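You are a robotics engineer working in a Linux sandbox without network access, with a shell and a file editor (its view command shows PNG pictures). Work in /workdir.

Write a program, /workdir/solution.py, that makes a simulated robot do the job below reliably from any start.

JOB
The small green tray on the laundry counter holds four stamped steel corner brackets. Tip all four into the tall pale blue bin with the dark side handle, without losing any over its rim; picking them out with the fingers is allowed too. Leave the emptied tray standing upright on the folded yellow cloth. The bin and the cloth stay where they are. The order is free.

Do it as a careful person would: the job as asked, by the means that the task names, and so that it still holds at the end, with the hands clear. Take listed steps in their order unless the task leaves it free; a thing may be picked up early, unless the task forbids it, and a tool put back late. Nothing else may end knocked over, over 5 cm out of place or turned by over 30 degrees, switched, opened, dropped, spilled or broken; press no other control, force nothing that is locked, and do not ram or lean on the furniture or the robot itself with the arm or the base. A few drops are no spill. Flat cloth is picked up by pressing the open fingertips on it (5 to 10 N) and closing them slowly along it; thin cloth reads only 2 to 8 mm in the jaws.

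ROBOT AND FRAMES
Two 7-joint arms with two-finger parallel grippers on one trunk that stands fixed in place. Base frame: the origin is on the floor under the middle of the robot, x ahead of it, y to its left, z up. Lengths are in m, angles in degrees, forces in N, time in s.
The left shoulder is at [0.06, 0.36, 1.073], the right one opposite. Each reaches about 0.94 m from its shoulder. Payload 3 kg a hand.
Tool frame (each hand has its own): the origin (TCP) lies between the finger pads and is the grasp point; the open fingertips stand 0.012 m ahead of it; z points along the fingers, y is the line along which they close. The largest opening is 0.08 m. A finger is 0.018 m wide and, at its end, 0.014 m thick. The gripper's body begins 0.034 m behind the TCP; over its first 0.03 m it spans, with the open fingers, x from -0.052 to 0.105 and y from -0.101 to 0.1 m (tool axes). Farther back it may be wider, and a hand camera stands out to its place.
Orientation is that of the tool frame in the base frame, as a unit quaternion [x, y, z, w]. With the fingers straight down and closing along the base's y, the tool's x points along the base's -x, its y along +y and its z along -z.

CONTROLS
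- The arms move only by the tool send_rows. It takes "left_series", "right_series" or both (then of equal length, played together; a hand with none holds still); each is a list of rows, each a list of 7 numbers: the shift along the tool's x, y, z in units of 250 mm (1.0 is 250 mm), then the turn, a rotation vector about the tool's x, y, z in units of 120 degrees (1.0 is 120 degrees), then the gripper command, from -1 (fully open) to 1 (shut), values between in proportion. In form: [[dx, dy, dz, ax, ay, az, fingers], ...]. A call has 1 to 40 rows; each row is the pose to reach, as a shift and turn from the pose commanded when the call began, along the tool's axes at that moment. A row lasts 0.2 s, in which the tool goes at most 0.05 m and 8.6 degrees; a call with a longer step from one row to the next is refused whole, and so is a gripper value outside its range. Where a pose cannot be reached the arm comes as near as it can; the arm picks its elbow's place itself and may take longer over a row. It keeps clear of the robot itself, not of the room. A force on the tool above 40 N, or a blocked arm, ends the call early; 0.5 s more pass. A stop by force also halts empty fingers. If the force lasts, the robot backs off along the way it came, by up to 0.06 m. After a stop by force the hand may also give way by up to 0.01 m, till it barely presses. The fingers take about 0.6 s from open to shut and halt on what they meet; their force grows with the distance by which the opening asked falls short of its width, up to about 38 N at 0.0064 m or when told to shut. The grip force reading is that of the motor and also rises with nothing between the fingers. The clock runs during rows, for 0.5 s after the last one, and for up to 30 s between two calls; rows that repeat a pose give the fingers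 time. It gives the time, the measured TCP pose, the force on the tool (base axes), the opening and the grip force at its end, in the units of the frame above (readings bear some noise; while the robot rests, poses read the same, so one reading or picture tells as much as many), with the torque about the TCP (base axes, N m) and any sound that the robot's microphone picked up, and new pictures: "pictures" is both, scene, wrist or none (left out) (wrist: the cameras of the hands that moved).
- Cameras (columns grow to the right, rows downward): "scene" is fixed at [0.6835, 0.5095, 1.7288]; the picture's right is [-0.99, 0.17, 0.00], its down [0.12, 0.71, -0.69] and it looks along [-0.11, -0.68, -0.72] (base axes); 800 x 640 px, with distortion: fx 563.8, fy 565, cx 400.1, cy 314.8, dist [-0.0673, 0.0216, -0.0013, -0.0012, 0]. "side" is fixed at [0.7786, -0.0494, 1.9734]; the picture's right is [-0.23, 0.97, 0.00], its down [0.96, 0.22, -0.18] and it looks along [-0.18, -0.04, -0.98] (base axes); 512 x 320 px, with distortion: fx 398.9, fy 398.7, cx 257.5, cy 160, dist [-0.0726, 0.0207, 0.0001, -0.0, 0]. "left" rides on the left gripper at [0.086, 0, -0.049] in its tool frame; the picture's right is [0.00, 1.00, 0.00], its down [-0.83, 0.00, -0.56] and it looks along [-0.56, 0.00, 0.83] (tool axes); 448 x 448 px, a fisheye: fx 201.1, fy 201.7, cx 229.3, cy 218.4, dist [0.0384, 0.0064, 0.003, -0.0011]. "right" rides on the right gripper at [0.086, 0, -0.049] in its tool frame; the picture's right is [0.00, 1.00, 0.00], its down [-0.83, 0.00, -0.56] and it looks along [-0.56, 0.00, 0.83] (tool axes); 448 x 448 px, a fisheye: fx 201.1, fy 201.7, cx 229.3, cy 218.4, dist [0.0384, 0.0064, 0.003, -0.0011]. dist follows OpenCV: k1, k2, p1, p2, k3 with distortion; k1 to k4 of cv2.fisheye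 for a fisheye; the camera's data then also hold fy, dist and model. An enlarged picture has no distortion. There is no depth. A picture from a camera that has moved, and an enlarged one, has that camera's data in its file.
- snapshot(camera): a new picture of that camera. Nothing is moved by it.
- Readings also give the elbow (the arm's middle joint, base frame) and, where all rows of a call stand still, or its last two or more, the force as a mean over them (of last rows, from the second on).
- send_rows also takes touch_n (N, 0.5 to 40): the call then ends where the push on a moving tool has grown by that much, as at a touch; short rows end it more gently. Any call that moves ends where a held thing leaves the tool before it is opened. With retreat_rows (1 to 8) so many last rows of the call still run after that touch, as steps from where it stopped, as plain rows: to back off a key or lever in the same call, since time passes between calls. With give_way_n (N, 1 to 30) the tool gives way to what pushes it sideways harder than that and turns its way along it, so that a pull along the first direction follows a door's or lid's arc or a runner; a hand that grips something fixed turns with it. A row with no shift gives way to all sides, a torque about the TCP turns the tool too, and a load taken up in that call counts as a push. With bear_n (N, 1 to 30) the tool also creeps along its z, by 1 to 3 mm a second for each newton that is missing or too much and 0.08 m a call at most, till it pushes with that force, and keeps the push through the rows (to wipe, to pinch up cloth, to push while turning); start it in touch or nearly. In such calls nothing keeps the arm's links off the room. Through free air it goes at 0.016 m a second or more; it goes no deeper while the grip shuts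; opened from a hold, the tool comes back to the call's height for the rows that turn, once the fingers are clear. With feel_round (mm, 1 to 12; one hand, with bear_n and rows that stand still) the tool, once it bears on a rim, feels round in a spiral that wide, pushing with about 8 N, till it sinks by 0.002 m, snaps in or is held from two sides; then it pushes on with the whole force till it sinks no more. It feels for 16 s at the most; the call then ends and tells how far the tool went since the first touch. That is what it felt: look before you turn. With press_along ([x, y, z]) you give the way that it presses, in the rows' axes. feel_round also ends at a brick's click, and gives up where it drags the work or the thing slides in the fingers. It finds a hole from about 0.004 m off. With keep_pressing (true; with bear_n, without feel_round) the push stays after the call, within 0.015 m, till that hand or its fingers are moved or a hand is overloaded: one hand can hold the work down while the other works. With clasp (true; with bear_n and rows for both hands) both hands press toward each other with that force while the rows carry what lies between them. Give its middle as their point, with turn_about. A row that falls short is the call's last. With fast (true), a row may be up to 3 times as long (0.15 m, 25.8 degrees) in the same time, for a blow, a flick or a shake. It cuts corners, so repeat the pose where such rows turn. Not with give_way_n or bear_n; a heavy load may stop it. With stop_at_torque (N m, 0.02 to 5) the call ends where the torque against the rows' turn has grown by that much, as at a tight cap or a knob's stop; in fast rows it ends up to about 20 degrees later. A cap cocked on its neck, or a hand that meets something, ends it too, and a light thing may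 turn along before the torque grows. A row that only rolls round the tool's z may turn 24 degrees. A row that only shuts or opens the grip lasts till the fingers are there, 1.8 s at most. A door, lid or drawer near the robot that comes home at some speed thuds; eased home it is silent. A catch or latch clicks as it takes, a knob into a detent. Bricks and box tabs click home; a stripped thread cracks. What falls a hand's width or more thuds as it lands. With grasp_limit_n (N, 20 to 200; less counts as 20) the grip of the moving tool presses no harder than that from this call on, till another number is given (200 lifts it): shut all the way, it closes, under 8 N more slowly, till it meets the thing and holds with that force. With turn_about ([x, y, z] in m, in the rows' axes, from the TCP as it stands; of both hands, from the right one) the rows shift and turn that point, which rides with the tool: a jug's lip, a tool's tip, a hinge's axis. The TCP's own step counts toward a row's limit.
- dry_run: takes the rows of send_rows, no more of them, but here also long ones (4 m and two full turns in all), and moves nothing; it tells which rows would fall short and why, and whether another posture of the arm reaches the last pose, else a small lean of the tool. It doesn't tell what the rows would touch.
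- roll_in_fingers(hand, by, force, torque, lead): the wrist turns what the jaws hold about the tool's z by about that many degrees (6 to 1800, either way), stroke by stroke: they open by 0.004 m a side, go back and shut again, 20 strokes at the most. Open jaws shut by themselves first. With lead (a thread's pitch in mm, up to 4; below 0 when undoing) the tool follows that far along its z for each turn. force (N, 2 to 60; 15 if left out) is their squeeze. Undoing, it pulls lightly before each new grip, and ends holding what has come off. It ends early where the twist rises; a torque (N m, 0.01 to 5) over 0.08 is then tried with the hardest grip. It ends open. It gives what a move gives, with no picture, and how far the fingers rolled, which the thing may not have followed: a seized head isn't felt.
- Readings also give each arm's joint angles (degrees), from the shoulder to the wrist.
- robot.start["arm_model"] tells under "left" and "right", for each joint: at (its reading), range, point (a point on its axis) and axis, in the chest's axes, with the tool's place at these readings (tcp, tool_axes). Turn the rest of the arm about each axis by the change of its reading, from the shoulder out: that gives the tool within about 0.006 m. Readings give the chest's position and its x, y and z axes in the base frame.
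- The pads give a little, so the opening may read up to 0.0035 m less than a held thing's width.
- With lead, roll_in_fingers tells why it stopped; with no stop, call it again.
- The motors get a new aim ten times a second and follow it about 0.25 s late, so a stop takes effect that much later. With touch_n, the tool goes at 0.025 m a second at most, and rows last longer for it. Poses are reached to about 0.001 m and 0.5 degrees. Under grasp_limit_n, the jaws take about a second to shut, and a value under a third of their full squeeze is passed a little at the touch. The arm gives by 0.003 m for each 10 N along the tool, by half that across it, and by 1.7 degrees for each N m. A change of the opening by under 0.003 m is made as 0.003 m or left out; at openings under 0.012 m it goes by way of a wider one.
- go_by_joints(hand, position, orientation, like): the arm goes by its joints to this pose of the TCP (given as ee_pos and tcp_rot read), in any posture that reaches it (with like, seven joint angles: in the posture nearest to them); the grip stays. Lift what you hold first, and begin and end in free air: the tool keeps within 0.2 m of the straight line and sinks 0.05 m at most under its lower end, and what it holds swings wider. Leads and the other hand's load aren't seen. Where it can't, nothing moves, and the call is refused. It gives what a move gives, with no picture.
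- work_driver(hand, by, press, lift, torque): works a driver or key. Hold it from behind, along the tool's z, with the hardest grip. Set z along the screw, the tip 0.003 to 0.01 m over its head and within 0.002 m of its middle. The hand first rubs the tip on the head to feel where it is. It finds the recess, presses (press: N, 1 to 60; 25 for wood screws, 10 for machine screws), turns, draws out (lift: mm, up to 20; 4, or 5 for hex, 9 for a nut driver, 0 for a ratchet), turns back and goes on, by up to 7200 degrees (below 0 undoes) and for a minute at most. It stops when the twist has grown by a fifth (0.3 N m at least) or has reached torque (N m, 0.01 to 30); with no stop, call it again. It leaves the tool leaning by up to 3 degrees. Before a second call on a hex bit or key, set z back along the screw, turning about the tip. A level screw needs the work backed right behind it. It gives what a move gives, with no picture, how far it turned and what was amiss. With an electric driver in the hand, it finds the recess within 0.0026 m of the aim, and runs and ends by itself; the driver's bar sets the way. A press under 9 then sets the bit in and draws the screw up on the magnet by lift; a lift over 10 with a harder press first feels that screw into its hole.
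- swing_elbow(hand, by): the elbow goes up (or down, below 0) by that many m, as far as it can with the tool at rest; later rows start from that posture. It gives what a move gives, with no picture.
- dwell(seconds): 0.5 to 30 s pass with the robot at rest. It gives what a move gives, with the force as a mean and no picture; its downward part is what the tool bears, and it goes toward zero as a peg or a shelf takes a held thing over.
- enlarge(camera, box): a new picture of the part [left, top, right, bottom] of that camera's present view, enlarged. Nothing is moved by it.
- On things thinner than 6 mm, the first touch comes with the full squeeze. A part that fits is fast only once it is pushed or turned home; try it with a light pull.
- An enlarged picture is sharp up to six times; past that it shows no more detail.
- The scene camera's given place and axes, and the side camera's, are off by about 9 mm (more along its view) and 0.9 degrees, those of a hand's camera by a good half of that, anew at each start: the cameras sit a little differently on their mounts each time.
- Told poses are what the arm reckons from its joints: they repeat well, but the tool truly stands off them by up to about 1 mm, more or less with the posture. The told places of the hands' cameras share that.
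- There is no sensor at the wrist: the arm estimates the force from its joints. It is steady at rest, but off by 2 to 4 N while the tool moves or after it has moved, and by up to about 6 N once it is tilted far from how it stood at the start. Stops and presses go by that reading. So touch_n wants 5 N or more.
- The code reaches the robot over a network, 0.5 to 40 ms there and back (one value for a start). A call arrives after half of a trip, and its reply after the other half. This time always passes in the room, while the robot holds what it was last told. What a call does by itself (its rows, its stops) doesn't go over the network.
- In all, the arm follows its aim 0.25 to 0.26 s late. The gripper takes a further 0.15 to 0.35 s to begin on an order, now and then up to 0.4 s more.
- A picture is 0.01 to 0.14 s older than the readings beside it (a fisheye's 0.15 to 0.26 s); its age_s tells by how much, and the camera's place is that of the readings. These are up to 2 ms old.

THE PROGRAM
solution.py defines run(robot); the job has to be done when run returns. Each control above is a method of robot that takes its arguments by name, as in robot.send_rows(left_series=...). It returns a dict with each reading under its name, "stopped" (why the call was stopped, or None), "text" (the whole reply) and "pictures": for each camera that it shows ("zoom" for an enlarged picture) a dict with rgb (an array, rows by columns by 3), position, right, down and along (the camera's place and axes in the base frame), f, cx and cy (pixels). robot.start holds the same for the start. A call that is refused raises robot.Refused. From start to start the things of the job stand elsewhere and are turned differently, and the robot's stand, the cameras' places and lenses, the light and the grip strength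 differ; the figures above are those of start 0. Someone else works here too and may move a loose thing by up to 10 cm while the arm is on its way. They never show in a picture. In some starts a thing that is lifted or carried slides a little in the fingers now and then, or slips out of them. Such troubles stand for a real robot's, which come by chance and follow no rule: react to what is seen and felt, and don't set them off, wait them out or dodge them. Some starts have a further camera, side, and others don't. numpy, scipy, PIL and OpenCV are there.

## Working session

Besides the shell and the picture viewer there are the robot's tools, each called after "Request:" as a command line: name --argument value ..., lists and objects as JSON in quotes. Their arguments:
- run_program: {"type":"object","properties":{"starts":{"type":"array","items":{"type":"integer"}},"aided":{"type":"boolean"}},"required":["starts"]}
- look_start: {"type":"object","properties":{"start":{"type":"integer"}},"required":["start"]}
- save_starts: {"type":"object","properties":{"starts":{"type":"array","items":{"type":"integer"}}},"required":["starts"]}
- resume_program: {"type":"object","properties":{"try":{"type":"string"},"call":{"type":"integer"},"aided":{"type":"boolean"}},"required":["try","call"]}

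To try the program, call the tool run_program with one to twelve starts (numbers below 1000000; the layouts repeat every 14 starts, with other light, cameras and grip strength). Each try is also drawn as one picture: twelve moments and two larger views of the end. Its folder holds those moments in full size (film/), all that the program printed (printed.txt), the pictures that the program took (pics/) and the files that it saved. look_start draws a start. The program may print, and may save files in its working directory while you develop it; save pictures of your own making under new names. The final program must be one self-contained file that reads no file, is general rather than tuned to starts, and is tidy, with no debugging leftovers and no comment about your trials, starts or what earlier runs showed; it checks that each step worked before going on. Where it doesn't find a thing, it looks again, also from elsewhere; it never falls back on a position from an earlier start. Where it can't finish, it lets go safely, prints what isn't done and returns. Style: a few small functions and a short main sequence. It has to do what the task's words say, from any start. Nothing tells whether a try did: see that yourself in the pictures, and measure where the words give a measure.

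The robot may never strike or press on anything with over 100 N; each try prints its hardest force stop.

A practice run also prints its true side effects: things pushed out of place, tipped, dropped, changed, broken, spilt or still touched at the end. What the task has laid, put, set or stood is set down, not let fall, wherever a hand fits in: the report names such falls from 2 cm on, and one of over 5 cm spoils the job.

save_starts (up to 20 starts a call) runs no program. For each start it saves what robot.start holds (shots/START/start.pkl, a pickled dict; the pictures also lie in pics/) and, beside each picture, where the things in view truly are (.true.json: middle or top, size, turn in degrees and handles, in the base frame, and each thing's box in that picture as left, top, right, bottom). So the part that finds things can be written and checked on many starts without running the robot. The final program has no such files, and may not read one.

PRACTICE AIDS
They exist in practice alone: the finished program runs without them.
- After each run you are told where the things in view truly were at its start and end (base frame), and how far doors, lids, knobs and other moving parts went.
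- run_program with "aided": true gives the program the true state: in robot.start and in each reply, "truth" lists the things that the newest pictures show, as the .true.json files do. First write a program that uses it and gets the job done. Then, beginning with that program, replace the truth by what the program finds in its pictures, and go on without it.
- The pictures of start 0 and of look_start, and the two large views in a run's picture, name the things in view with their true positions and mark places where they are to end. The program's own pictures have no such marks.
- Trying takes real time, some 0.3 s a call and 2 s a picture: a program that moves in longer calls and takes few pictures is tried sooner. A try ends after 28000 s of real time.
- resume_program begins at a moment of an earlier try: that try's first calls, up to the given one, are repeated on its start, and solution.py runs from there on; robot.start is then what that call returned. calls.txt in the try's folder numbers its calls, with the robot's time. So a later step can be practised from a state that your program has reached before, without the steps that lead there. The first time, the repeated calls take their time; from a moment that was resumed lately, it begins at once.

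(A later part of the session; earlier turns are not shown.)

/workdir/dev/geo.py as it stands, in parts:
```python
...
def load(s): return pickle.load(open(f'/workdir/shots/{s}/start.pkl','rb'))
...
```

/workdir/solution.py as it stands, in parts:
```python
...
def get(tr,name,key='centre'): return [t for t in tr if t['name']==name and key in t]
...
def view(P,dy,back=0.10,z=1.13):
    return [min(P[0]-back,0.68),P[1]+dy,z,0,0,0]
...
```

Request:
run_program --starts '[2,3,4,5,6,7,8,9,10,11,12,13]' --aided true

```text
start 2: the program ran to its end; ended at 123 s after 84 calls; force stops 0; side effects: none; picture: runs/005_start2/film.png
truly, at the start (base frame, m): corner bracket middle [0.674, 0.004, 0.944], turned -98.0 degrees; dehumidifier tank top [0.763, -0.253, 0.924], turned -98.0 degrees; corner bracket middle [0.724, -0.002, 0.944], turned -98.0 degrees; corner bracket middle [0.68, 0.054, 0.944], turned -98.0 degrees; corner bracket middle [0.73, 0.048, 0.944], turned -97.0 degrees; ready tray middle [0.702, 0.026, 0.932], turned -8.0 degrees; microfibre cloth middle [0.692, 0.212, 0.931], its own corners [[0.776, 0.321, 0.923], [0.766, 0.325, 0.928], [0.764, 0.324, 0.934], [0.778, 0.302, 0.941]], 28% lying open; first element switch middle [0.818, -0.425, 1.34], turned to 50.0 degrees (shut 0.0, open 50.0)
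truly, at the end (base frame, m): corner bracket middle [0.823, -0.217, 0.932], turned -19.0 degrees; dehumidifier tank top [0.763, -0.253, 0.924], turned -98.0 degrees; corner bracket middle [0.784, -0.215, 0.941], turned 98.0 degrees; corner bracket middle [0.789, -0.235, 0.944], turned 166.0 degrees; corner bracket middle [0.797, -0.282, 0.932], turned -118.0 degrees; ready tray middle [0.692, 0.21, 0.954], turned -8.0 degrees; microfibre cloth middle [0.692, 0.212, 0.931], its own corners [[0.776, 0.321, 0.923], [0.766, 0.325, 0.928], [0.764, 0.324, 0.934], [0.778, 0.302, 0.941]], 28% lying open; first element switch middle [0.818, -0.425, 1.34], turned to 50.0 degrees (shut 0.0, open 50.0); dehumidifier tank middle [0.739, -0.249, 0.995], turned -98.0 degrees; loop shut-off valve middle [0.698, -0.662, 1.494], turned to 90.0 degrees (shut 0.0, open 90.0)
truly, parts that move: first element switch turns from 0 (shut) to 50 (open) degrees: 50 at the start, 50 to 50 on the way, 50 at the end; second element switch turns from 0 (shut) to 50 (open) degrees: 50 at the start, 50 to 50 on the way, 50 at the end; loop shut-off valve turns from 0 (shut) to 90 (open) degrees: 90 at the start, 90 to 90 on the way, 90 at the end

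start 3: the program ran to its end; ended at 104 s after 71 calls; force stops 0; side effects: none; picture: runs/005_start3/film.png
truly, at the start (base frame, m): corner bracket middle [0.583, -0.046, 0.944], turned 91.0 degrees; dehumidifier tank top [0.811, -0.243, 0.924], turned 118.0 degrees; corner bracket middle [0.533, -0.047, 0.944], turned 91.0 degrees; corner bracket middle [0.583, -0.096, 0.944], turned 91.0 degrees; corner bracket middle [0.533, -0.097, 0.944], turned 91.0 degrees; ready tray middle [0.558, -0.071, 0.932], turned -179.0 degrees; microfibre cloth middle [0.692, 0.212, 0.931], its own corners [[0.776, 0.321, 0.923], [0.766, 0.325, 0.928], [0.764, 0.324, 0.934], [0.778, 0.302, 0.941]], 28% lying open; first element switch middle [0.818, -0.425, 1.34], turned to 50.0 degrees (shut 0.0, open 50.0); second element switch middle [0.818, -0.495, 1.34], turned to 50.0 degrees (shut 0.0, open 50.0); boiler temperature dial middle [0.815, -0.47, 1.455], turned to 90.0 degrees (shut 0.0, open 180.0)
truly, at the end (base frame, m): corner bracket middle [0.824, -0.24, 0.944], turned 2.0 degrees; dehumidifier tank top [0.811, -0.244, 0.924], turned 118.0 degrees; corner bracket middle [0.763, -0.241, 0.932], turned -69.0 degrees; corner bracket middle [0.754, -0.245, 0.944], turned 25.0 degrees; corner bracket middle [0.786, -0.227, 0.927], turned -158.0 degrees; ready tray middle [0.692, 0.213, 0.954], turned -179.0 degrees; microfibre cloth middle [0.692, 0.212, 0.931], its own corners [[0.776, 0.321, 0.923], [0.766, 0.325, 0.928], [0.764, 0.324, 0.934], [0.778, 0.302, 0.94]], 28% lying open; first element switch middle [0.818, -0.425, 1.34], turned to 50.0 degrees (shut 0.0, open 50.0); second element switch middle [0.818, -0.495, 1.34], turned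 to 50.0 degrees (shut 0.0, open 50.0); boiler temperature dial middle [0.815, -0.47, 1.455], turned to 90.0 degrees (shut 0.0, open 180.0); pump speed dial middle [0.807, -0.623, 1.3], turned to 60.0 degrees (shut 0.0, open 120.0); loop shut-off valve middle [0.698, -0.662, 1.494], turned to 90.0 degrees (shut 0.0, open 90.0)
truly, parts that move: first element switch turns from 0 (shut) to 50 (open) degrees: 50 at the start, 50 to 50 on the way, 50 at the end; second element switch turns from 0 (shut) to 50 (open) degrees: 50 at the start, 50 to 50 on the way, 50 at the end; boiler temperature dial turns from 0 (shut) to 180 (open) degrees: 90 at the start, 90 to 90 on the way, 90 at the end; pump speed dial turns from 0 (shut) to 120 (open) degrees: 60 at the start, 60 to 60 on the way, 60 at the end; loop shut-off valve turns from 0 (shut) to 90 (open) degrees: 90 at the start, 90 to 90 on the way, 90 at the end

start 4: the program ran to its end; ended at 92 s after 71 calls; force stops 0; side effects: none; picture: runs/005_start4/film.png
truly, at the start (base frame, m): corner bracket middle [0.593, -0.067, 0.944], turned -133.0 degrees; dehumidifier tank top [0.616, -0.322, 0.924], turned 81.0 degrees; corner bracket middle [0.629, -0.101, 0.944], turned -133.0 degrees; corner bracket middle [0.627, -0.03, 0.944], turned -133.0 degrees; corner bracket middle [0.663, -0.064, 0.944], turned -133.0 degrees; ready tray middle [0.628, -0.065, 0.932], turned -43.0 degrees; microfibre cloth middle [0.692, 0.162, 0.931], its own corners [[0.776, 0.271, 0.923], [0.766, 0.275, 0.928], [0.764, 0.274, 0.934], [0.778, 0.252, 0.941]], 28% lying open; first element switch middle [0.818, -0.475, 1.34], turned to 50.0 degrees (shut 0.0, open 50.0); second element switch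 middle [0.818, -0.545, 1.34], turned to 50.0 degrees (shut 0.0, open 50.0); boiler temperature dial middle [0.815, -0.52, 1.455], turned to 90.0 degrees (shut 0.0, open 180.0); dehumidifier tank middle [0.64, -0.326, 0.995], turned 81.0 degrees; pump speed dial middle [0.807, -0.673, 1.3], turned to 60.0 degrees (shut 0.0, open 120.0)
truly, at the end (base frame, m): corner bracket middle [0.595, -0.313, 0.944], turned -170.0 degrees; dehumidifier tank top [0.615, -0.322, 0.924], turned 81.0 degrees; corner bracket middle [0.652, -0.399, 0.944], turned -57.0 degrees; corner bracket middle [0.605, -0.363, 0.932], turned 6.0 degrees; corner bracket middle [0.646, -0.372, 0.944], turned -57.0 degrees; ready tray middle [0.675, 0.094, 0.954], turned -49.0 degrees; microfibre cloth middle [0.692, 0.163, 0.931], its own corners [[0.776, 0.271, 0.923], [0.766, 0.275, 0.928], [0.764, 0.274, 0.934], [0.777, 0.252, 0.941]], 28% lying open; dehumidifier tank middle [0.64, -0.326, 0.995], turned 81.0 degrees; first element switch middle [0.818, -0.475, 1.34], turned to 50.0 degrees (shut 0.0, open 50.0); second element switch middle [0.818, -0.545, 1.34], turned to 50.0 degrees (shut 0.0, open 50.0); boiler temperature dial middle [0.815, -0.52, 1.455], turned to 90.0 degrees (shut 0.0, open 180.0)
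truly, parts that move: first element switch turns from 0 (shut) to 50 (open) degrees: 50 at the start, 50 to 50 on the way, 50 at the end; second element switch turns from 0 (shut) to 50 (open) degrees: 50 at the start, 50 to 50 on the way, 50 at the end; boiler temperature dial turns from 0 (shut) to 180 (open) degrees: 90 at the start, 90 to 90 on the way, 90 at the end; pump speed dial turns from 0 (shut) to 120 (open) degrees: 60 at the start, 60 to 60 on the way, 60 at the end

start 5: the program ran to its end; ended at 76 s after 56 calls; force stops 2, the hardest at 118 N; side effects: none; picture: runs/005_start5/film.png
truly, at the start (base frame, m): corner bracket middle [0.82, -0.063, 0.944], turned 81.0 degrees; dehumidifier tank top [0.627, -0.269, 0.924], turned 77.0 degrees; corner bracket middle [0.77, -0.055, 0.944], turned 81.0 degrees; corner bracket middle [0.812, -0.112, 0.944], turned 81.0 degrees; corner bracket middle [0.762, -0.104, 0.944], turned 81.0 degrees; ready tray middle [0.791, -0.083, 0.932], turned 171.0 degrees; microfibre cloth middle [0.692, 0.212, 0.931], its own corners [[0.776, 0.321, 0.923], [0.766, 0.325, 0.928], [0.764, 0.324, 0.934], [0.778, 0.302, 0.941]], 28% lying open; first element switch middle [0.818, -0.425, 1.34], turned to 50.0 degrees (shut 0.0, open 50.0); second element switch middle [0.818, -0.495, 1.34], turned to 50.0 degrees (shut 0.0, open 50.0); boiler temperature dial middle [0.815, -0.47, 1.455], turned to 90.0 degrees (shut 0.0, open 180.0); dehumidifier tank middle [0.651, -0.275, 0.995], turned 77.0 degrees; pump speed dial middle [0.807, -0.623, 1.3], turned to 60.0 degrees (shut 0.0, open 120.0)
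truly, at the end (base frame, m): corner bracket middle [0.721, 0.232, 0.965], turned 81.0 degrees; dehumidifier tank top [0.627, -0.269, 0.924], turned 77.0 degrees; corner bracket middle [0.646, -0.264, 0.944], turned -13.0 degrees; corner bracket middle [0.713, 0.182, 0.965], turned 81.0 degrees; corner bracket middle [0.632, -0.306, 0.932], turned -115.0 degrees; ready tray middle [0.692, 0.211, 0.953], turned 171.0 degrees; microfibre cloth middle [0.692, 0.212, 0.931], its own corners [[0.776, 0.321, 0.923], [0.766, 0.325, 0.928], [0.764, 0.324, 0.934], [0.778, 0.302, 0.941]], 28% lying open; dehumidifier tank middle [0.651, -0.275, 0.995], turned 77.0 degrees; first element switch middle [0.818, -0.425, 1.34], turned to 50.0 degrees (shut 0.0, open 50.0); second element switch middle [0.818, -0.495, 1.34], turned to 50.0 degrees (shut 0.0, open 50.0); pump speed dial middle [0.807, -0.623, 1.3], turned to 60.0 degrees (shut 0.0, open 120.0); boiler temperature dial middle [0.815, -0.47, 1.455], turned to 90.0 degrees (shut 0.0, open 180.0); loop shut-off valve middle [0.698, -0.662, 1.494], turned to 90.0 degrees (shut 0.0, open 90.0)
truly, parts that move: first element switch turns from 0 (shut) to 50 (open) degrees: 50 at the start, 50 to 50 on the way, 50 at the end; second element switch turns from 0 (shut) to 50 (open) degrees: 50 at the start, 50 to 50 on the way, 50 at the end; boiler temperature dial turns from 0 (shut) to 180 (open) degrees: 90 at the start, 90 to 90 on the way, 90 at the end; pump speed dial turns from 0 (shut) to 120 (open) degrees: 60 at the start, 60 to 60 on the way, 60 at the end; loop shut-off valve turns from 0 (shut) to 90 (open) degrees: 90 at the start, 90 to 90 on the way, 90 at the end

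start 6: the program ran to its end; ended at 91 s after 72 calls; force stops 0; side effects: none; picture: runs/005_start6/film.png
truly, at the start (base frame, m): corner bracket middle [0.821, 0.001, 0.944], turned 12.0 degrees; dehumidifier tank top [0.667, -0.254, 0.924], turned 141.0 degrees; corner bracket middle [0.81, 0.05, 0.944], turned 12.0 degrees; corner bracket middle [0.772, -0.009, 0.944], turned 12.0 degrees; corner bracket middle [0.761, 0.04, 0.944], turned 12.0 degrees; ready tray middle [0.791, 0.021, 0.932], turned 102.0 degrees; microfibre cloth middle [0.692, 0.212, 0.931], its own corners [[0.776, 0.321, 0.923], [0.766, 0.325, 0.928], [0.764, 0.324, 0.934], [0.778, 0.302, 0.941]], 28% lying open; first element switch middle [0.818, -0.425, 1.34], turned to 50.0 degrees (shut 0.0, open 50.0); dehumidifier tank middle [0.682, -0.235, 0.995], turned 141.0 degrees; boiler temperature dial middle [0.815, -0.47, 1.455], turned to 90.0 degrees (shut 0.0, open 180.0); second element switch middle [0.818, -0.495, 1.34], turned to 50.0 degrees (shut 0.0, open 50.0)
truly, at the end (base frame, m): corner bracket middle [0.657, 0.227, 0.957], turned 34.0 degrees; dehumidifier tank top [0.667, -0.254, 0.924], turned 141.0 degrees; corner bracket middle [0.689, -0.255, 0.944], turned 31.0 degrees; corner bracket middle [0.668, -0.261, 0.944], turned -37.0 degrees; corner bracket middle [0.744, -0.24, 0.932], turned 30.0 degrees; ready tray middle [0.693, 0.212, 0.953], turned 102.0 degrees; microfibre cloth middle [0.692, 0.212, 0.931], its own corners [[0.776, 0.321, 0.923], [0.766, 0.325, 0.928], [0.764, 0.324, 0.934], [0.778, 0.302, 0.941]], 28% lying open; first element switch middle [0.818, -0.425, 1.34], turned to 50.0 degrees (shut 0.0, open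 50.0); dehumidifier tank middle [0.683, -0.235, 0.995], turned 141.0 degrees; second element switch middle [0.818, -0.495, 1.34], turned to 50.0 degrees (shut 0.0, open 50.0); boiler temperature dial middle [0.815, -0.47, 1.455], turned to 90.0 degrees (shut 0.0, open 180.0)
truly, parts that move: first element switch turns from 0 (shut) to 50 (open) degrees: 50 at the start, 50 to 50 on the way, 50 at the end; boiler temperature dial turns from 0 (shut) to 180 (open) degrees: 90 at the start, 90 to 90 on the way, 90 at the end; second element switch turns from 0 (shut) to 50 (open) degrees: 50 at the start, 50 to 50 on the way, 50 at the end; pump speed dial turns from 0 (shut) to 120 (open) degrees: 60 at the start, 60 to 60 on the way, 60 at the end

start 7: the program ran to its end; ended at 92 s after 71 calls; force stops 0; side effects: none; picture: runs/005_start7/film.png
truly, at the start (base frame, m): corner bracket middle [0.58, -0.198, 0.944], turned 162.0 degrees; dehumidifier tank top [0.79, -0.268, 0.924], turned -172.0 degrees; corner bracket middle [0.565, -0.246, 0.944], turned 162.0 degrees; corner bracket middle [0.628, -0.214, 0.944], turned 162.0 degrees; corner bracket middle [0.612, -0.262, 0.944], turned 162.0 degrees; ready tray middle [0.596, -0.23, 0.932], turned -108.0 degrees; microfibre cloth middle [0.692, 0.162, 0.931], its own corners [[0.776, 0.271, 0.923], [0.766, 0.275, 0.928], [0.764, 0.274, 0.934], [0.778, 0.252, 0.941]], 28% lying open; first element switch middle [0.818, -0.475, 1.34], turned to 50.0 degrees (shut 0.0, open 50.0); boiler temperature dial middle [0.815, -0.52, 1.455], turned to 90.0 degrees (shut 0.0, open 180.0); second element switch middle [0.818, -0.545, 1.34], turned to 50.0 degrees (shut 0.0, open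 50.0)
truly, at the end (base frame, m): corner bracket middle [0.843, -0.287, 0.932], turned -110.0 degrees; dehumidifier tank top [0.793, -0.268, 0.924], turned -173.0 degrees; corner bracket middle [0.785, -0.265, 0.944], turned -153.0 degrees; corner bracket middle [0.794, -0.308, 0.932], turned -145.0 degrees; corner bracket middle [0.75, -0.269, 0.927], turned -7.0 degrees; ready tray middle [0.692, 0.162, 0.954], turned -108.0 degrees; microfibre cloth middle [0.692, 0.162, 0.931], its own corners [[0.776, 0.271, 0.923], [0.766, 0.275, 0.928], [0.764, 0.274, 0.934], [0.778, 0.252, 0.941]], 28% lying open; first element switch middle [0.818, -0.475, 1.34], turned to 50.0 degrees (shut 0.0, open 50.0); second element switch middle [0.818, -0.545, 1.34], turned to 50.0 degrees (shut 0.0, open 50.0); boiler temperature dial middle [0.815, -0.52, 1.455], turned to 90.0 degrees (shut 0.0, open 180.0)
truly, parts that move: first element switch turns from 0 (shut) to 50 (open) degrees: 50 at the start, 50 to 50 on the way, 50 at the end; boiler temperature dial turns from 0 (shut) to 180 (open) degrees: 90 at the start, 90 to 90 on the way, 90 at the end; second element switch turns from 0 (shut) to 50 (open) degrees: 50 at the start, 50 to 50 on the way, 50 at the end; pump speed dial turns from 0 (shut) to 120 (open) degrees: 60 at the start, 60 to 60 on the way, 60 at the end

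start 8: the program ran to its end; ended at 105 s after 85 calls; force stops 0; side effects: none; picture: runs/005_start8/film.png
truly, at the start (base frame, m): corner bracket middle [0.576, 0.0, 0.944], turned -121.0 degrees; dehumidifier tank top [0.689, -0.218, 0.924], turned 0.0 degrees; corner bracket middle [0.619, -0.025, 0.944], turned -121.0 degrees; corner bracket middle [0.601, 0.043, 0.944], turned -121.0 degrees; corner bracket middle [0.644, 0.018, 0.944], turned -121.0 degrees; ready tray middle [0.61, 0.009, 0.932], turned -31.0 degrees; microfibre cloth middle [0.692, 0.212, 0.931], its own corners [[0.776, 0.321, 0.923], [0.766, 0.325, 0.928], [0.764, 0.324, 0.934], [0.778, 0.302, 0.941]], 28% lying open; first element switch middle [0.818, -0.425, 1.34], turned to 50.0 degrees (shut 0.0, open 50.0)
truly, at the end (base frame, m): corner bracket middle [0.583, 0.106, 0.931], turned -86.0 degrees; dehumidifier tank top [0.689, -0.218, 0.924], turned 0.0 degrees; corner bracket middle [0.654, -0.197, 0.932], turned -52.0 degrees; corner bracket middle [0.671, -0.219, 0.944], turned 178.0 degrees; corner bracket middle [0.662, -0.25, 0.932], turned -178.0 degrees; ready tray middle [0.692, 0.212, 0.954], turned -31.0 degrees; microfibre cloth middle [0.692, 0.212, 0.931], its own corners [[0.776, 0.321, 0.923], [0.766, 0.325, 0.928], [0.764, 0.324, 0.934], [0.778, 0.302, 0.941]], 28% lying open; first element switch middle [0.818, -0.425, 1.34], turned to 50.0 degrees (shut 0.0, open 50.0); dehumidifier tank middle [0.689, -0.243, 0.995], turned 0.0 degrees
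truly, parts that move: first element switch turns from 0 (shut) to 50 (open) degrees: 50 at the start, 50 to 50 on the way, 50 at the end; pump speed dial turns from 0 (shut) to 120 (open) degrees: 60 at the start, 60 to 60 on the way, 60 at the end

start 9: the program ran to its end; ended at 103 s after 71 calls; force stops 0; side effects: none; picture: runs/005_start9/film.png
truly, at the start (base frame, m): corner bracket middle [0.795, -0.071, 0.944], turned 81.0 degrees; dehumidifier tank top [0.582, -0.278, 0.924], turned -175.0 degrees; corner bracket middle [0.745, -0.063, 0.944], turned 81.0 degrees; corner bracket middle [0.787, -0.12, 0.944], turned 81.0 degrees; corner bracket middle [0.737, -0.112, 0.944], turned 81.0 degrees; ready tray middle [0.766, -0.091, 0.932], turned 171.0 degrees; microfibre cloth middle [0.692, 0.162, 0.931], its own corners [[0.776, 0.271, 0.923], [0.766, 0.275, 0.928], [0.764, 0.274, 0.934], [0.778, 0.252, 0.941]], 28% lying open; first element switch middle [0.818, -0.475, 1.34], turned to 50.0 degrees (shut 0.0, open 50.0); second element switch middle [0.818, -0.545, 1.34], turned to 50.0 degrees (shut 0.0, open 50.0); boiler temperature dial middle [0.815, -0.52, 1.455], turned to 90.0 degrees (shut 0.0, open 180.0); dehumidifier tank middle [0.58, -0.254, 0.995], turned -175.0 degrees; pump speed dial middle [0.807, -0.673, 1.3], turned to 60.0 degrees (shut 0.0, open 120.0)
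truly, at the end (base frame, m): corner bracket middle [0.638, -0.301, 0.932], turned 13.0 degrees; dehumidifier tank top [0.582, -0.278, 0.924], turned -175.0 degrees; corner bracket middle [0.602, -0.251, 0.932], turned -3.0 degrees; corner bracket middle [0.616, -0.234, 0.926], turned 156.0 degrees; corner bracket middle [0.63, -0.241, 0.932], turned -9.0 degrees; ready tray middle [0.65, -0.088, 0.932], turned 171.0 degrees; microfibre cloth middle [0.693, 0.162, 0.931], its own corners [[0.776, 0.271, 0.923], [0.766, 0.275, 0.928], [0.764, 0.274, 0.934], [0.778, 0.252, 0.941]], 28% lying open; dehumidifier tank middle [0.58, -0.254, 0.995], turned -175.0 degrees; first element switch middle [0.818, -0.475, 1.34], turned to 50.0 degrees (shut 0.0, open 50.0); second element switch middle [0.818, -0.545, 1.34], turned to 50.0 degrees (shut 0.0, open 50.0); boiler temperature dial middle [0.815, -0.52, 1.455], turned to 90.0 degrees (shut 0.0, open 180.0)
truly, parts that move: first element switch turns from 0 (shut) to 50 (open) degrees: 50 at the start, 50 to 50 on the way, 50 at the end; second element switch turns from 0 (shut) to 50 (open) degrees: 50 at the start, 50 to 50 on the way, 50 at the end; boiler temperature dial turns from 0 (shut) to 180 (open) degrees: 90 at the start, 90 to 90 on the way, 90 at the end; pump speed dial turns from 0 (shut) to 120 (open) degrees: 60 at the start, 60 to 60 on the way, 60 at the end

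start 10: the program ran to its end; ended at 97 s after 71 calls; force stops 0; side effects: none; picture: runs/005_start10/film.png
truly, at the start (base frame, m): corner bracket middle [0.72, -0.046, 0.944], turned 78.0 degrees; dehumidifier tank top [0.587, -0.304, 0.924], turned -159.0 degrees; corner bracket middle [0.671, -0.035, 0.944], turned 78.0 degrees; corner bracket middle [0.709, -0.095, 0.944], turned 78.0 degrees; corner bracket middle [0.66, -0.084, 0.944], turned 78.0 degrees; ready tray middle [0.69, -0.065, 0.932], turned 168.0 degrees; microfibre cloth middle [0.692, 0.162, 0.931], its own corners [[0.776, 0.271, 0.923], [0.766, 0.275, 0.928], [0.764, 0.274, 0.934], [0.778, 0.252, 0.941]], 28% lying open; dehumidifier tank middle [0.578, -0.281, 0.995], turned -159.0 degrees; first element switch middle [0.818, -0.475, 1.34], turned to 50.0 degrees (shut 0.0, open 50.0); second element switch middle [0.818, -0.545, 1.34], turned to 50.0 degrees (shut 0.0, open 50.0); boiler temperature dial middle [0.815, -0.52, 1.455], turned to 90.0 degrees (shut 0.0, open 180.0)
truly, at the end (base frame, m): corner bracket middle [0.613, -0.31, 0.944], turned -1.0 degrees; dehumidifier tank top [0.586, -0.311, 0.924], turned -161.0 degrees; corner bracket middle [0.562, -0.354, 0.932], turned -88.0 degrees; corner bracket middle [0.652, -0.333, 0.927], turned 156.0 degrees; corner bracket middle [0.631, -0.31, 0.927], turned 179.0 degrees; ready tray middle [0.693, 0.161, 0.954], turned 168.0 degrees; microfibre cloth middle [0.692, 0.162, 0.931], its own corners [[0.776, 0.271, 0.923], [0.766, 0.275, 0.928], [0.764, 0.274, 0.934], [0.778, 0.252, 0.941]], 28% lying open; dehumidifier tank middle [0.578, -0.287, 0.995], turned -161.0 degrees; first element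 switch middle [0.818, -0.475, 1.34], turned to 50.0 degrees (shut 0.0, open 50.0); second element switch middle [0.818, -0.545, 1.34], turned to 50.0 degrees (shut 0.0, open 50.0); boiler temperature dial middle [0.815, -0.52, 1.455], turned to 90.0 degrees (shut 0.0, open 180.0)
truly, parts that move: first element switch turns from 0 (shut) to 50 (open) degrees: 50 at the start, 50 to 50 on the way, 50 at the end; second element switch turns from 0 (shut) to 50 (open) degrees: 50 at the start, 50 to 50 on the way, 50 at the end; boiler temperature dial turns from 0 (shut) to 180 (open) degrees: 90 at the start, 90 to 90 on the way, 90 at the end

start 11: the program ran to its end; ended at 90 s after 71 calls; force stops 0; side effects: none; picture: runs/005_start11/film.png
truly, at the start (base frame, m): corner bracket middle [0.628, -0.037, 0.944], turned 22.0 degrees; dehumidifier tank top [0.797, -0.217, 0.924], turned -176.0 degrees; corner bracket middle [0.609, 0.01, 0.944], turned 22.0 degrees; corner bracket middle [0.581, -0.056, 0.944], turned 22.0 degrees; corner bracket middle [0.562, -0.009, 0.944], turned 22.0 degrees; ready tray middle [0.595, -0.023, 0.932], turned 112.0 degrees; microfibre cloth middle [0.692, 0.212, 0.931], its own corners [[0.776, 0.321, 0.923], [0.766, 0.325, 0.928], [0.764, 0.324, 0.934], [0.778, 0.302, 0.941]], 28% lying open; first element switch middle [0.818, -0.425, 1.34], turned to 50.0 degrees (shut 0.0, open 50.0); second element switch middle [0.818, -0.495, 1.34], turned to 50.0 degrees (shut 0.0, open 50.0); dehumidifier tank middle [0.795, -0.192, 0.995], turned -176.0 degrees
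truly, at the end (base frame, m): corner bracket middle [0.847, -0.216, 0.944], turned -2.0 degrees; dehumidifier tank top [0.797, -0.217, 0.924], turned -176.0 degrees; corner bracket middle [0.772, -0.189, 0.932], turned -119.0 degrees; corner bracket middle [0.75, -0.204, 0.931], turned -152.0 degrees; corner bracket middle [0.808, -0.219, 0.944], turned 96.0 degrees; ready tray middle [0.692, 0.212, 0.954], turned 112.0 degrees; microfibre cloth middle [0.692, 0.212, 0.931], its own corners [[0.776, 0.321, 0.923], [0.766, 0.325, 0.928], [0.764, 0.324, 0.934], [0.778, 0.302, 0.941]], 28% lying open; first element switch middle [0.818, -0.425, 1.34], turned to 50.0 degrees (shut 0.0, open 50.0); second element switch middle [0.818, -0.495, 1.34], turned to 50.0 degrees (shut 0.0, open 50.0); pump speed dial middle [0.807, -0.623, 1.3], turned to 60.0 degrees (shut 0.0, open 120.0); loop shut-off valve middle [0.698, -0.662, 1.494], turned to 90.0 degrees (shut 0.0, open 90.0)
truly, parts that move: first element switch turns from 0 (shut) to 50 (open) degrees: 50 at the start, 50 to 50 on the way, 50 at the end; second element switch turns from 0 (shut) to 50 (open) degrees: 50 at the start, 50 to 50 on the way, 50 at the end; pump speed dial turns from 0 (shut) to 120 (open) degrees: 60 at the start, 60 to 60 on the way, 60 at the end; loop shut-off valve turns from 0 (shut) to 90 (open) degrees: 90 at the start, 90 to 90 on the way, 90 at the end

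start 12: the program ran to its end; ended at 93 s after 72 calls; force stops 0; side effects: none; picture: runs/005_start12/film.png
truly, at the start (base frame, m): corner bracket middle [0.565, 0.021, 0.944], turned -146.0 degrees; dehumidifier tank top [0.688, -0.284, 0.924], turned -89.0 degrees; corner bracket middle [0.593, -0.021, 0.944], turned -146.0 degrees; corner bracket middle [0.607, 0.049, 0.944], turned -146.0 degrees; corner bracket middle [0.635, 0.007, 0.944], turned -146.0 degrees; ready tray middle [0.6, 0.014, 0.932], turned -56.0 degrees; microfibre cloth middle [0.692, 0.212, 0.931], its own corners [[0.776, 0.321, 0.923], [0.766, 0.325, 0.928], [0.764, 0.324, 0.934], [0.778, 0.302, 0.941]], 28% lying open; first element switch middle [0.818, -0.425, 1.34], turned to 50.0 degrees (shut 0.0, open 50.0)
truly, at the end (base frame, m): corner bracket middle [0.665, -0.282, 0.944], turned -178.0 degrees; dehumidifier tank top [0.687, -0.284, 0.924], turned -89.0 degrees; corner bracket middle [0.653, -0.302, 0.945], turned -97.0 degrees; corner bracket middle [0.61, 0.003, 0.932], turned -98.0 degrees; corner bracket middle [0.652, -0.271, 0.926], turned 18.0 degrees; ready tray middle [0.599, 0.017, 0.932], turned -57.0 degrees; microfibre cloth middle [0.706, 0.24, 0.931], its own corners [[0.797, 0.342, 0.923], [0.788, 0.347, 0.928], [0.785, 0.346, 0.934], [0.797, 0.323, 0.941]], 28% lying open; dehumidifier tank middle [0.663, -0.284, 0.995], turned -89.0 degrees; first element switch middle [0.818, -0.425, 1.34], turned to 50.0 degrees (shut 0.0, open 50.0); second element switch middle [0.818, -0.495, 1.34], turned to 50.0 degrees (shut 0.0, open 50.0); boiler temperature dial middle [0.815, -0.47, 1.455], turned to 90.0 degrees (shut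 0.0, open 180.0)
truly, parts that move: first element switch turns from 0 (shut) to 50 (open) degrees: 50 at the start, 50 to 50 on the way, 50 at the end; second element switch turns from 0 (shut) to 50 (open) degrees: 50 at the start, 50 to 50 on the way, 50 at the end; boiler temperature dial turns from 0 (shut) to 180 (open) degrees: 90 at the start, 90 to 90 on the way, 90 at the end; pump speed dial turns from 0 (shut) to 120 (open) degrees: 60 at the start, 60 to 60 on the way, 60 at the end

start 13: the program ran to its end; ended at 100 s after 81 calls; force stops 0; side effects: ready tray was let fall 3 cm into its place; picture: runs/005_start13/film.png
truly, at the start (base frame, m): corner bracket middle [0.625, -0.036, 0.944], turned 12.0 degrees; dehumidifier tank top [0.804, -0.217, 0.924], turned -50.0 degrees; corner bracket middle [0.616, 0.013, 0.944], turned 12.0 degrees; corner bracket middle [0.576, -0.045, 0.944], turned 12.0 degrees; corner bracket middle [0.567, 0.004, 0.944], turned 12.0 degrees; ready tray middle [0.596, -0.016, 0.932], turned 102.0 degrees; microfibre cloth middle [0.692, 0.212, 0.931], its own corners [[0.776, 0.321, 0.923], [0.766, 0.325, 0.928], [0.764, 0.324, 0.934], [0.778, 0.302, 0.941]], 28% lying open; first element switch middle [0.818, -0.425, 1.34], turned to 50.0 degrees (shut 0.0, open 50.0); boiler temperature dial middle [0.815, -0.47, 1.455], turned to 90.0 degrees (shut 0.0, open 180.0)
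truly, at the end (base frame, m): corner bracket middle [0.835, -0.216, 0.944], turned 1.0 degrees; dehumidifier tank top [0.803, -0.217, 0.924], turned -50.0 degrees; corner bracket middle [0.629, 0.027, 0.932], turned 17.0 degrees; corner bracket middle [0.745, -0.207, 0.944], turned -37.0 degrees; corner bracket middle [0.785, -0.19, 0.932], turned 35.0 degrees; ready tray middle [0.613, 0.037, 0.932], turned 99.0 degrees; microfibre cloth middle [0.705, 0.246, 0.931], its own corners [[0.793, 0.351, 0.923], [0.783, 0.356, 0.928], [0.781, 0.355, 0.934], [0.794, 0.333, 0.941]], 28% lying open; first element switch middle [0.818, -0.425, 1.34], turned to 50.0 degrees (shut 0.0, open 50.0); pump speed dial middle [0.807, -0.623, 1.3], turned to 60.0 degrees (shut 0.0, open 120.0); boiler temperature dial middle [0.815, -0.47, 1.455], turned to 90.0 degrees (shut 0.0, open 180.0); loop shut-off valve middle [0.698, -0.662, 1.494], turned to 90.0 degrees (shut 0.0, open 90.0)
truly, parts that move: first element switch turns from 0 (shut) to 50 (open) degrees: 50 at the start, 50 to 50 on the way, 50 at the end; boiler temperature dial turns from 0 (shut) to 180 (open) degrees: 90 at the start, 90 to 90 on the way, 90 at the end; pump speed dial turns from 0 (shut) to 120 (open) degrees: 60 at the start, 60 to 60 on the way, 60 at the end; loop shut-off valve turns from 0 (shut) to 90 (open) degrees: 90 at the start, 90 to 90 on the way, 90 at the end
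```

```bash
cd /workdir; for s in 2 3 4 5 6 7 8 9 10 11 12 13; do echo "== $s"; grep -v "heard: thud[a-z, ]*'\] \[" runs/005_start$s/out.txt | grep -E '^  !|moved|Error|^grip 0.00|^grasp|^down' | sed -E "s/; the commanded pose[^]]*\]//; s/the force on the tool changed by as much as was asked/touch/; s/^grasp.*/g/" | cut -c1-200 | tr '\n' '|' | sed 's/g|/g /g' ; echo; done; grep -A0 '^lost' runs/005_start*/out.txt | python3 -c "
import sys,ast
for l in sys.stdin:
    a,b=l.split(':lost '); print(a[9:17],[(t['centre'],t['tilt']) for t in ast.literal_eval(b)])"
```

```text
== 2
g g   ! 32.3 stopped in row 4 (right hand): the held thing left the tool [0.6878, 0.0036, 1.0501] 0.0|g g g grip 0.0027 33.4 [0.9, 0.2, -0.1]|  ! 118.2 stopped in row 1 (left hand): touch [0.6341, 0.2195, 0.9609] 0.0027|down [0.6341, 0.2195, 0.9609] [0.5, -0.4, 0.0] [0.21, -0.19, -0.22]|
== 3
g g g g grip 0.0026 31.4 [-0.8, 1.7, 0.6]|  ! 99.5 stopped in row 1 (left hand): touch [0.6909, 0.2667, 0.9676] 0.0026|down [0.6909, 0.2667, 0.9676] [0.7, 1.0, 1.7] [0.01, 0.06, -0.06]|
== 4
g g g g grip 0.0026 40.1 [0.2, -0.4, -0.1]|  ! 86.2 stopped in row 12 (left hand): the held thing left the tool [0.6467, 0.1919, 0.979] 0.0|  ! 88.5 stopped in row 1 (left hand): touch [0.6497, 0.2005, 0.9489] 0.0|down [0.6497, 0.2005, 0.9489] [-1.7, 0.7, 2.6] [-0.11, 0.0, 0.12]|
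== 5
g g   ! 25.9 stopped in row 15 (right hand): the force on the tool passed its limit at 118 N (the readings are from after the stop) [0.745, -0.123, 1.0308] 0.0318|  ! 26.8 stopped in row 1 (right hand): touch [0.7446, -0.1226, 1.0292] 0.0318|  ! 27.6 stopped in row 2 (right hand): the force on the tool passed its limit at 40 N (the readings are from after the stop) [0.7461, -0.1222, 1.0252] 0.0038|grip 0.0038 4.8 [-0.9, 0.3, -1.6]|  ! 29.2 None ['stops so far: 2, the hardest at 118 N'] [0.6798, -0.1338, 1.1401] 0.0|  ! 30.4 None ['stops so far: 2, the hardest at 118 N'] [0.6794, -0.1327, 1.1399] 0.0318|  ! 33.2 None ['stops so far: 2, the hardest at 118 N'] [0.6806, -0.1333, 1.1305] 0.0318|  ! 34.3 None ['stops so far: 2, the hardest at 118 N'] [0.6798, -0.0326, 1.129] 0.0318|g   ! 38.2 None ['stops so far: 2, the hardest at 118 N'] [0.7591, -0.1228, 1.0079] 0.0318|  ! 40.7 None ['stops so far: 2, the hardest at 118 N'] [0.7593, -0.1226, 0.9579] 0.0318|  ! 42.0 None ['stops so far: 2, the hardest at 118 N'] [0.7593, -0.1225, 0.9581] 0.0161|  ! 43.9 None ['stops so far: 2, the hardest at 118 N'] [0.6787, -0.034, 1.14] 0.0161|  ! 46.6 None ['stops so far: 2, the hardest at 118 N'] [0.6261, -0.2684, 1.1404] 0.0161|  ! 47.4 None ['stops so far: 2, the hardest at 118 N'] [0.6275, -0.2685, 1.1157] 0.0161|  ! 48.5 None ['heard: thud, thud', 'stops so far: 2, the hardest at 118 N'] [0.6268, -0.2692, 1.1145] 0.0399|  ! 49.7 None ['stops so far: 2, the hardest at 118 N'] [0.6269, -0.2691, 1.1399] 0.0318|  ! 51.0 None ['stops so far: 2, the hardest at 118 N'] [0.6805, -0.1331, 1.1303] 0.0318|  ! 53.6 None ['stops so far: 2, the hardest at 118 N'] [0.4496, -0.4009, 1.2489] 0.0801|  ! 55.9 None ['stops so far: 2, the hardest at 118 N'] [0.5192, 0.1193, 1.1503] 0.0399|  ! 61.2 None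 ['left hand out of reach, approached as far as the arm can: row 23 (row 23: the arm is stretched; short by 0.006 m and 0.0 degrees)', 'stops so far: 2, the hardest at 118 N'] [0.7297, -0|  ! 63.9 None ['stops so far: 2, the hardest at 118 N'] [0.7337, -0.0745, 0.9404] 0.0399|  ! 65.1 None ['stops so far: 2, the hardest at 118 N'] [0.7327, -0.0736, 0.9417] 0.0024|grip 0.0024 41.9 [0.8, 0.4, -0.7]|  ! 69.3 None ['stops so far: 2, the hardest at 118 N'] [0.6325, 0.2209, 0.9769] 0.0024|  ! 70.9 stopped in row 1 (left hand): touch [0.6344, 0.2209, 0.962] 0.0024|down [0.6344, 0.2209, 0.962] [1.3, -0.9, -2.0] [0.11, 0.25, 0.02]|  ! 72.0 None ['stops so far: 2, the hardest at 118 N'] [0.6344, 0.2208, 0.9608] 0.0297|  ! 75.9 None ['stops so far: 2, the hardest at 118 N'] [0.5211, 0.2004, 1.1508] 0.0297|
== 6
g tray moved [0.791 0.021 0.932] [0.79  0.016 0.932]|g g   ! 49.4 stopped in row 4 (right hand): the held thing left the tool [0.7565, 0.0192, 1.0566] 0.0|g   ! 81.4 stopped in row 2 (left hand): touch [0.7796, 0.0733, 0.9514] 0.04|grip 0.0026 43.9 [1.2, 0.4, 3.1]|  ! 86.9 stopped in row 1 (left hand): touch [0.6808, 0.2697, 0.9628] 0.0026|down [0.6808, 0.2697, 0.9628] [0.8, -1.3, 1.4] [0.01, 0.21, 0.06]|
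== 7
g g g bin moved [ 0.79  -0.268  0.924] [ 0.793 -0.268  0.924]|g grip 0.0027 38.1 [-0.4, -1.1, -0.9]|  ! 88.7 stopped in row 1 (left hand): touch [0.7106, 0.218, 0.9604] 0.0027|down [0.7106, 0.218, 0.9604] [0.4, -1.3, 0.8] [-0.15, -0.12, -0.07]|
== 8
g   ! 13.5 stopped in row 6 (right hand): the held thing left the tool [0.5223, 0.0523, 1.1175] 0.0|g   ! 27.9 stopped in row 4 (right hand): the held thing left the tool [0.6024, -0.0168, 1.037] 0.0|g g g grip 0.0028 24.1 [0.4, 2.9, 0.3]|  ! 101.1 stopped in row 1 (left hand): touch [0.6421, 0.2421, 0.9611] 0.0028|down [0.6421, 0.2421, 0.9611] [0.8, 2.1, 0.2] [-0.03, 0.16, -0.04]|
== 9
g g g g   ! 92.5 stopped in row 2 (left hand): touch [0.7087, -0.0845, 0.9574] 0.0399|  ! 98.4 stopped in row 1 (left hand): touch [0.6351, 0.1714, 0.9484] 0.0|down [0.6351, 0.1714, 0.9484] [-0.8, 0.6, 2.6] [-0.2, 0.02, -0.01]|
== 10
g g g g bin moved [ 0.587 -0.304  0.924] [ 0.586 -0.311  0.924]|grip 0.0026 39.0 [0.8, 0.5, 4.6]|  ! 91.3 stopped in row 1 (left hand): touch [0.6353, 0.1736, 0.9614] 0.0026|down [0.6353, 0.1736, 0.9614] [-0.2, 0.9, 2.8] [-0.08, -0.16, -0.03]|
== 11
g g g g grip 0.0025 36.8 [0.6, 1.8, 0.5]|  ! 86.6 stopped in row 1 (left hand): touch [0.6697, 0.267, 0.9667] 0.0025|down [0.6697, 0.267, 0.9667] [0.0, 1.4, 1.7] [0.18, 0.05, 0.11]|
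== 12
g g g   ! 47.0 stopped in row 5 (right hand): the held thing left the tool [0.5594, 0.0616, 1.077] 0.0|g grip 0.0027 33.3 [0.8, -0.2, 0.8]|  ! 82.3 stopped in row 4 (left hand): the held thing left the tool [0.5832, 0.0931, 0.9785] 0.0|  ! 90.2 stopped in row 5 (left hand): touch [0.655, 0.2502, 0.95] 0.0|down [0.655, 0.2502, 0.95] [2.8, 1.1, 4.8] [-0.1, 0.24, -0.16]|
== 13
g g   ! 28.3 stopped in row 4 (right hand): the held thing left the tool [0.5757, -0.0074, 1.0361] 0.0|g   ! 38.7 stopped in row 4 (right hand): the held thing left the tool [0.5709, 0.0124, 1.0362] 0.0|g g grip 0.0027 27.6 [0.3, 0.9, 0.1]|  ! 88.5 stopped in row 6 (left hand): the held thing left the tool [0.623, 0.1304, 0.9775] 0.0|  ! 95.7 stopped in row 4 (left hand): touch [0.6811, 0.2694, 0.9483] 0.0|down [0.6811, 0.2694, 0.9483] [-1.9, -0.6, 3.8] [0.01, -0.11, -0.06]|
start12/ [([0.664, -0.283, 0.944], 0), ([0.653, -0.302, 0.945], 90), ([0.61, 0.003, 0.932], 90), ([0.635, 0.008, 0.944], 0)]Traceback (most recent call last):
  File "<string>", line 4, in <module>
    a,b=l.split(':lost '); print(a[9:17],[(t['centre'],t['tilt']) for t in ast.literal_eval(b)])
    ^^^
ValueError: not enough values to unpack (expected 2, got 1)
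```

```bash
cd /workdir/dev; cat > data.py <<'E'
import pickle,glob,cv2,numpy as np
def log(run): return pickle.load(open(f'/workdir/runs/{run}/log.pkl','rb'))
RUNS=['004_start0','004_start1']+[f'005_start{s}' for s in range(2,14)]
def montage(ims,cols,size,name='/workdir/dev/v.png',labels=None):
    out=[]
    for i,im in enumerate(ims):
        im=cv2.resize(im,(size,size),interpolation=cv2.INTER_AREA)
        im=np.ascontiguousarray(im[:,:,::-1]) if im.ndim==3 else cv2.cvtColor(im,cv2.COLOR_GRAY2BGR)
        if labels: cv2.putText(im,str(labels[i]),(3,14),0,0.45,(0,255,255),1)
        out.append(im)
    while len(out)%cols: out.append(out[0]*0)
    cv2.imwrite(name,np.vstack([np.hstack(out[i:i+cols]) for i in range(0,len(out),cols)]))
E
python3 - <<'E'
from data import *
ims=[];lab=[]
for r in RUNS:
    L=log(r)
    t=[e for e in L if e['tag']=='tray' and e['arm']=='right']
    e=t[-2] if r[9:] in('0','2','6','8','12','13') else t[0]
    ims.append(e['pic']['rgb']);lab.append(r[9:])
for r in RUNS:
    for e in [e for e in log(r) if e['tag']=='loose'][:1]: ims.append(e['pic']['rgb']);lab.append('L'+r[9:])
montage(ims[:20],5,280,labels=lab)
E
```

```text
(no output)
```

View /workdir/dev/v.png

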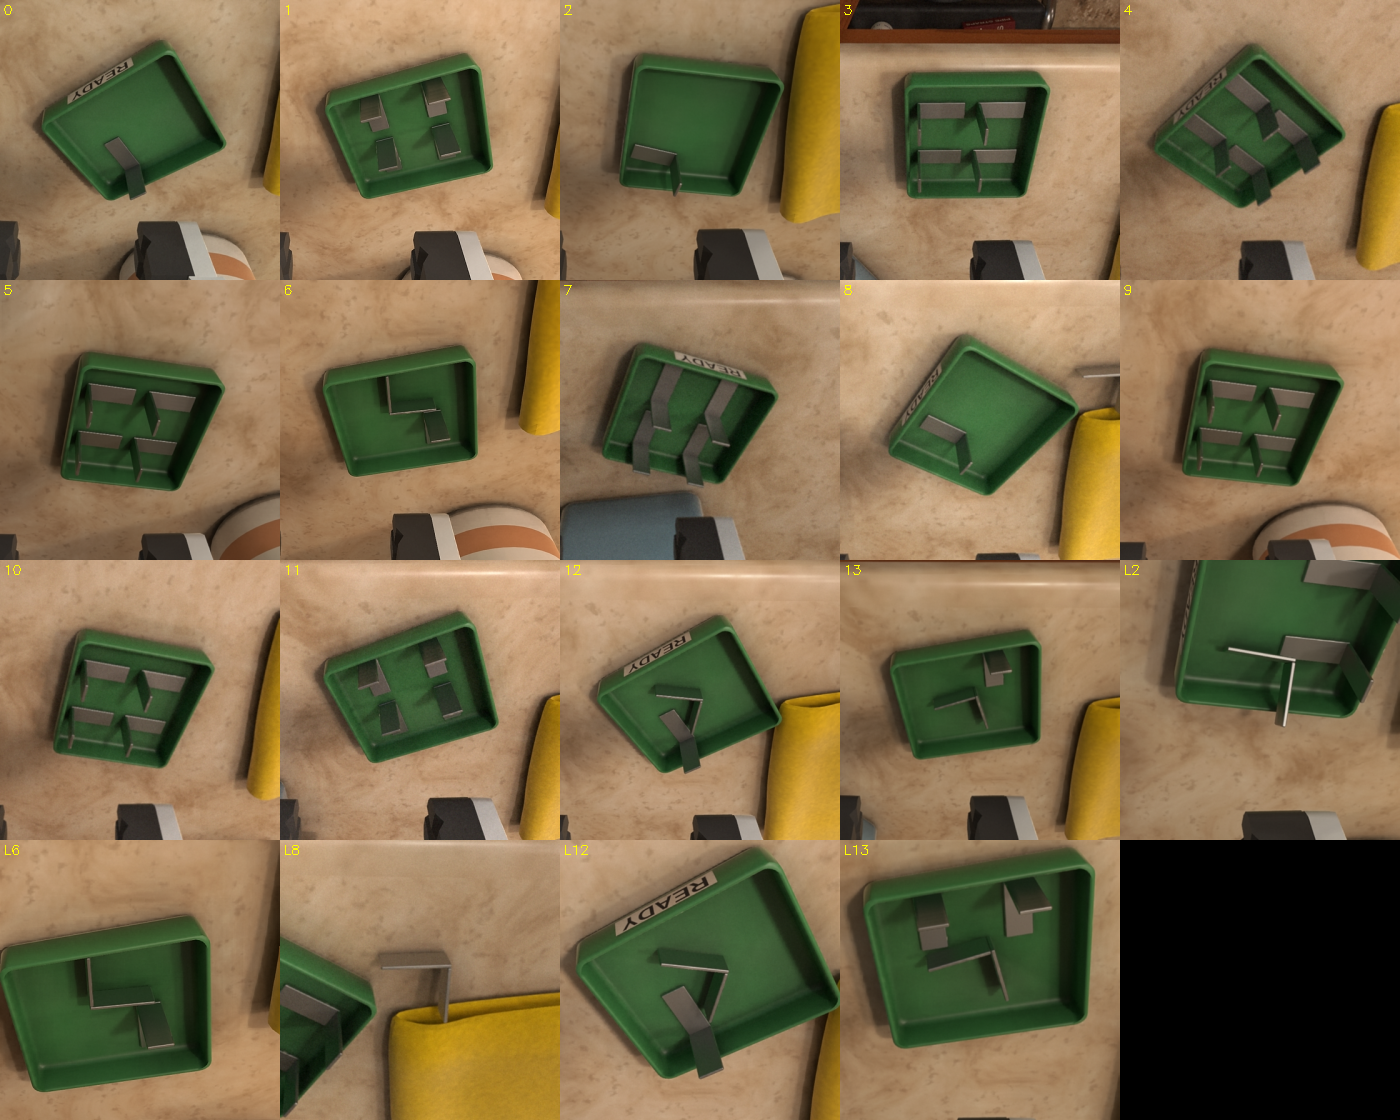

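```bash
cd /workdir/dev; cat > vis.py <<'E'
import cv2
import numpy as np
from scipy.optimize import least_squares
from scipy.spatial import ConvexHull
from scipy.spatial.transform import Rotation

COUNTER = 0.92
TRAY = dict(colour="green", size=(0.12, 0.11, 0.025), corner=0.008)
BIN = dict(colour="blue", size=(0.17, 0.15, 0.15), corner=0.012)

def view_of(picture, mount=np.zeros(6)):
    axes = np.array([picture["right"], picture["down"], picture["along"]], float)
    return remount(dict(picture, axes=axes), mount)

def remount(view, mount):
    return dict(view, position=view["position"] + mount[:3] @ view["axes"],
                axes=Rotation.from_rotvec(mount[3:]).as_matrix() @ view["axes"])

def project(view, points):
    x, y, z = np.moveaxis((points - view["position"]) @ view["axes"].T, -1, 0)
    if view.get("model") == "fisheye":
        radius = np.hypot(x, y) + 1e-9
        angle = np.arctan2(radius, z)
        scale = angle * np.polyval([*view["dist"][::-1], 1], angle ** 2) / radius
    else:
        scale = 1 / np.maximum(z, 1e-3)
    return np.stack([view["f"] * x * scale + view["cx"], view.get("fy", view["f"]) * y * scale + view["cy"]], -1)

def sample(image, view, points):
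    pixels = project(view, points).astype(np.float32)
    return cv2.remap(image, pixels, None, cv2.INTER_LINEAR)

def colour_mask(rgb, colour):
    r, g, b = np.moveaxis(cv2.GaussianBlur(rgb.astype(np.float32), (0, 0), 1.0) + 2, -1, 0)
    mask = {"green": (g > 1.1 * r) & (g > 1.2 * b),
            "blue": (b > 1.02 * r) & (g > 1.06 * r) & (g < 1.2 * b),
            "yellow": (b < 0.4 * g) & (g > 0.62 * r) & (g < r) & (r > 70)}[colour]
    return mask.astype(np.uint8)

def outline(shape, grow=0.0):
    half, corner = np.array(shape["size"][:2]) / 2 - shape["corner"], shape["corner"] + grow
    angles = np.radians(np.add.outer([0, 90, 180, 270], [1, 30, 60, 89]).ravel())
    ring = np.c_[np.cos(angles), np.sin(angles)]
    return np.sign(ring) * half + corner * ring

def place(pose, points):
    return Rotation.from_rotvec([pose[4], pose[5], 0]).apply(Rotation.from_rotvec([0, 0, pose[3]]).apply(points)) + pose[:3]

def solid(shape):
    ring = outline(shape)
    return np.vstack([np.c_[ring, np.full(len(ring), z)] for z in (0, shape["size"][2])])
E
python3 - <<'E'
from vis import *; from data import *
ims=[];lab=[]
for r in RUNS[::2]:
    L=log(r); S=pickle.load(open(f'/workdir/shots/{r[9:]}/start.pkl','rb'))
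    for rgb in (S['pictures']['right']['rgb'],[e for e in L if e['tag']=='bin'][-1]['pic']['rgb'],[e for e in L if e['tag']=='end'][-1]['pic']['rgb']):
        im=rgb.copy()
        for c,col in (('green',(255,0,255)),('blue',(255,0,0)),('yellow',(0,0,255))):
            cs,_=cv2.findContours(colour_mask(rgb,c),cv2.RETR_LIST,cv2.CHAIN_APPROX_NONE); cv2.drawContours(im,cs,-1,col,2)
        ims.append(im);lab.append(r[9:])
ims=[ims[3*i+k] for k in range(3) for i in range(7)]
montage(ims,7,210)
E
```

```text
(no output)
```

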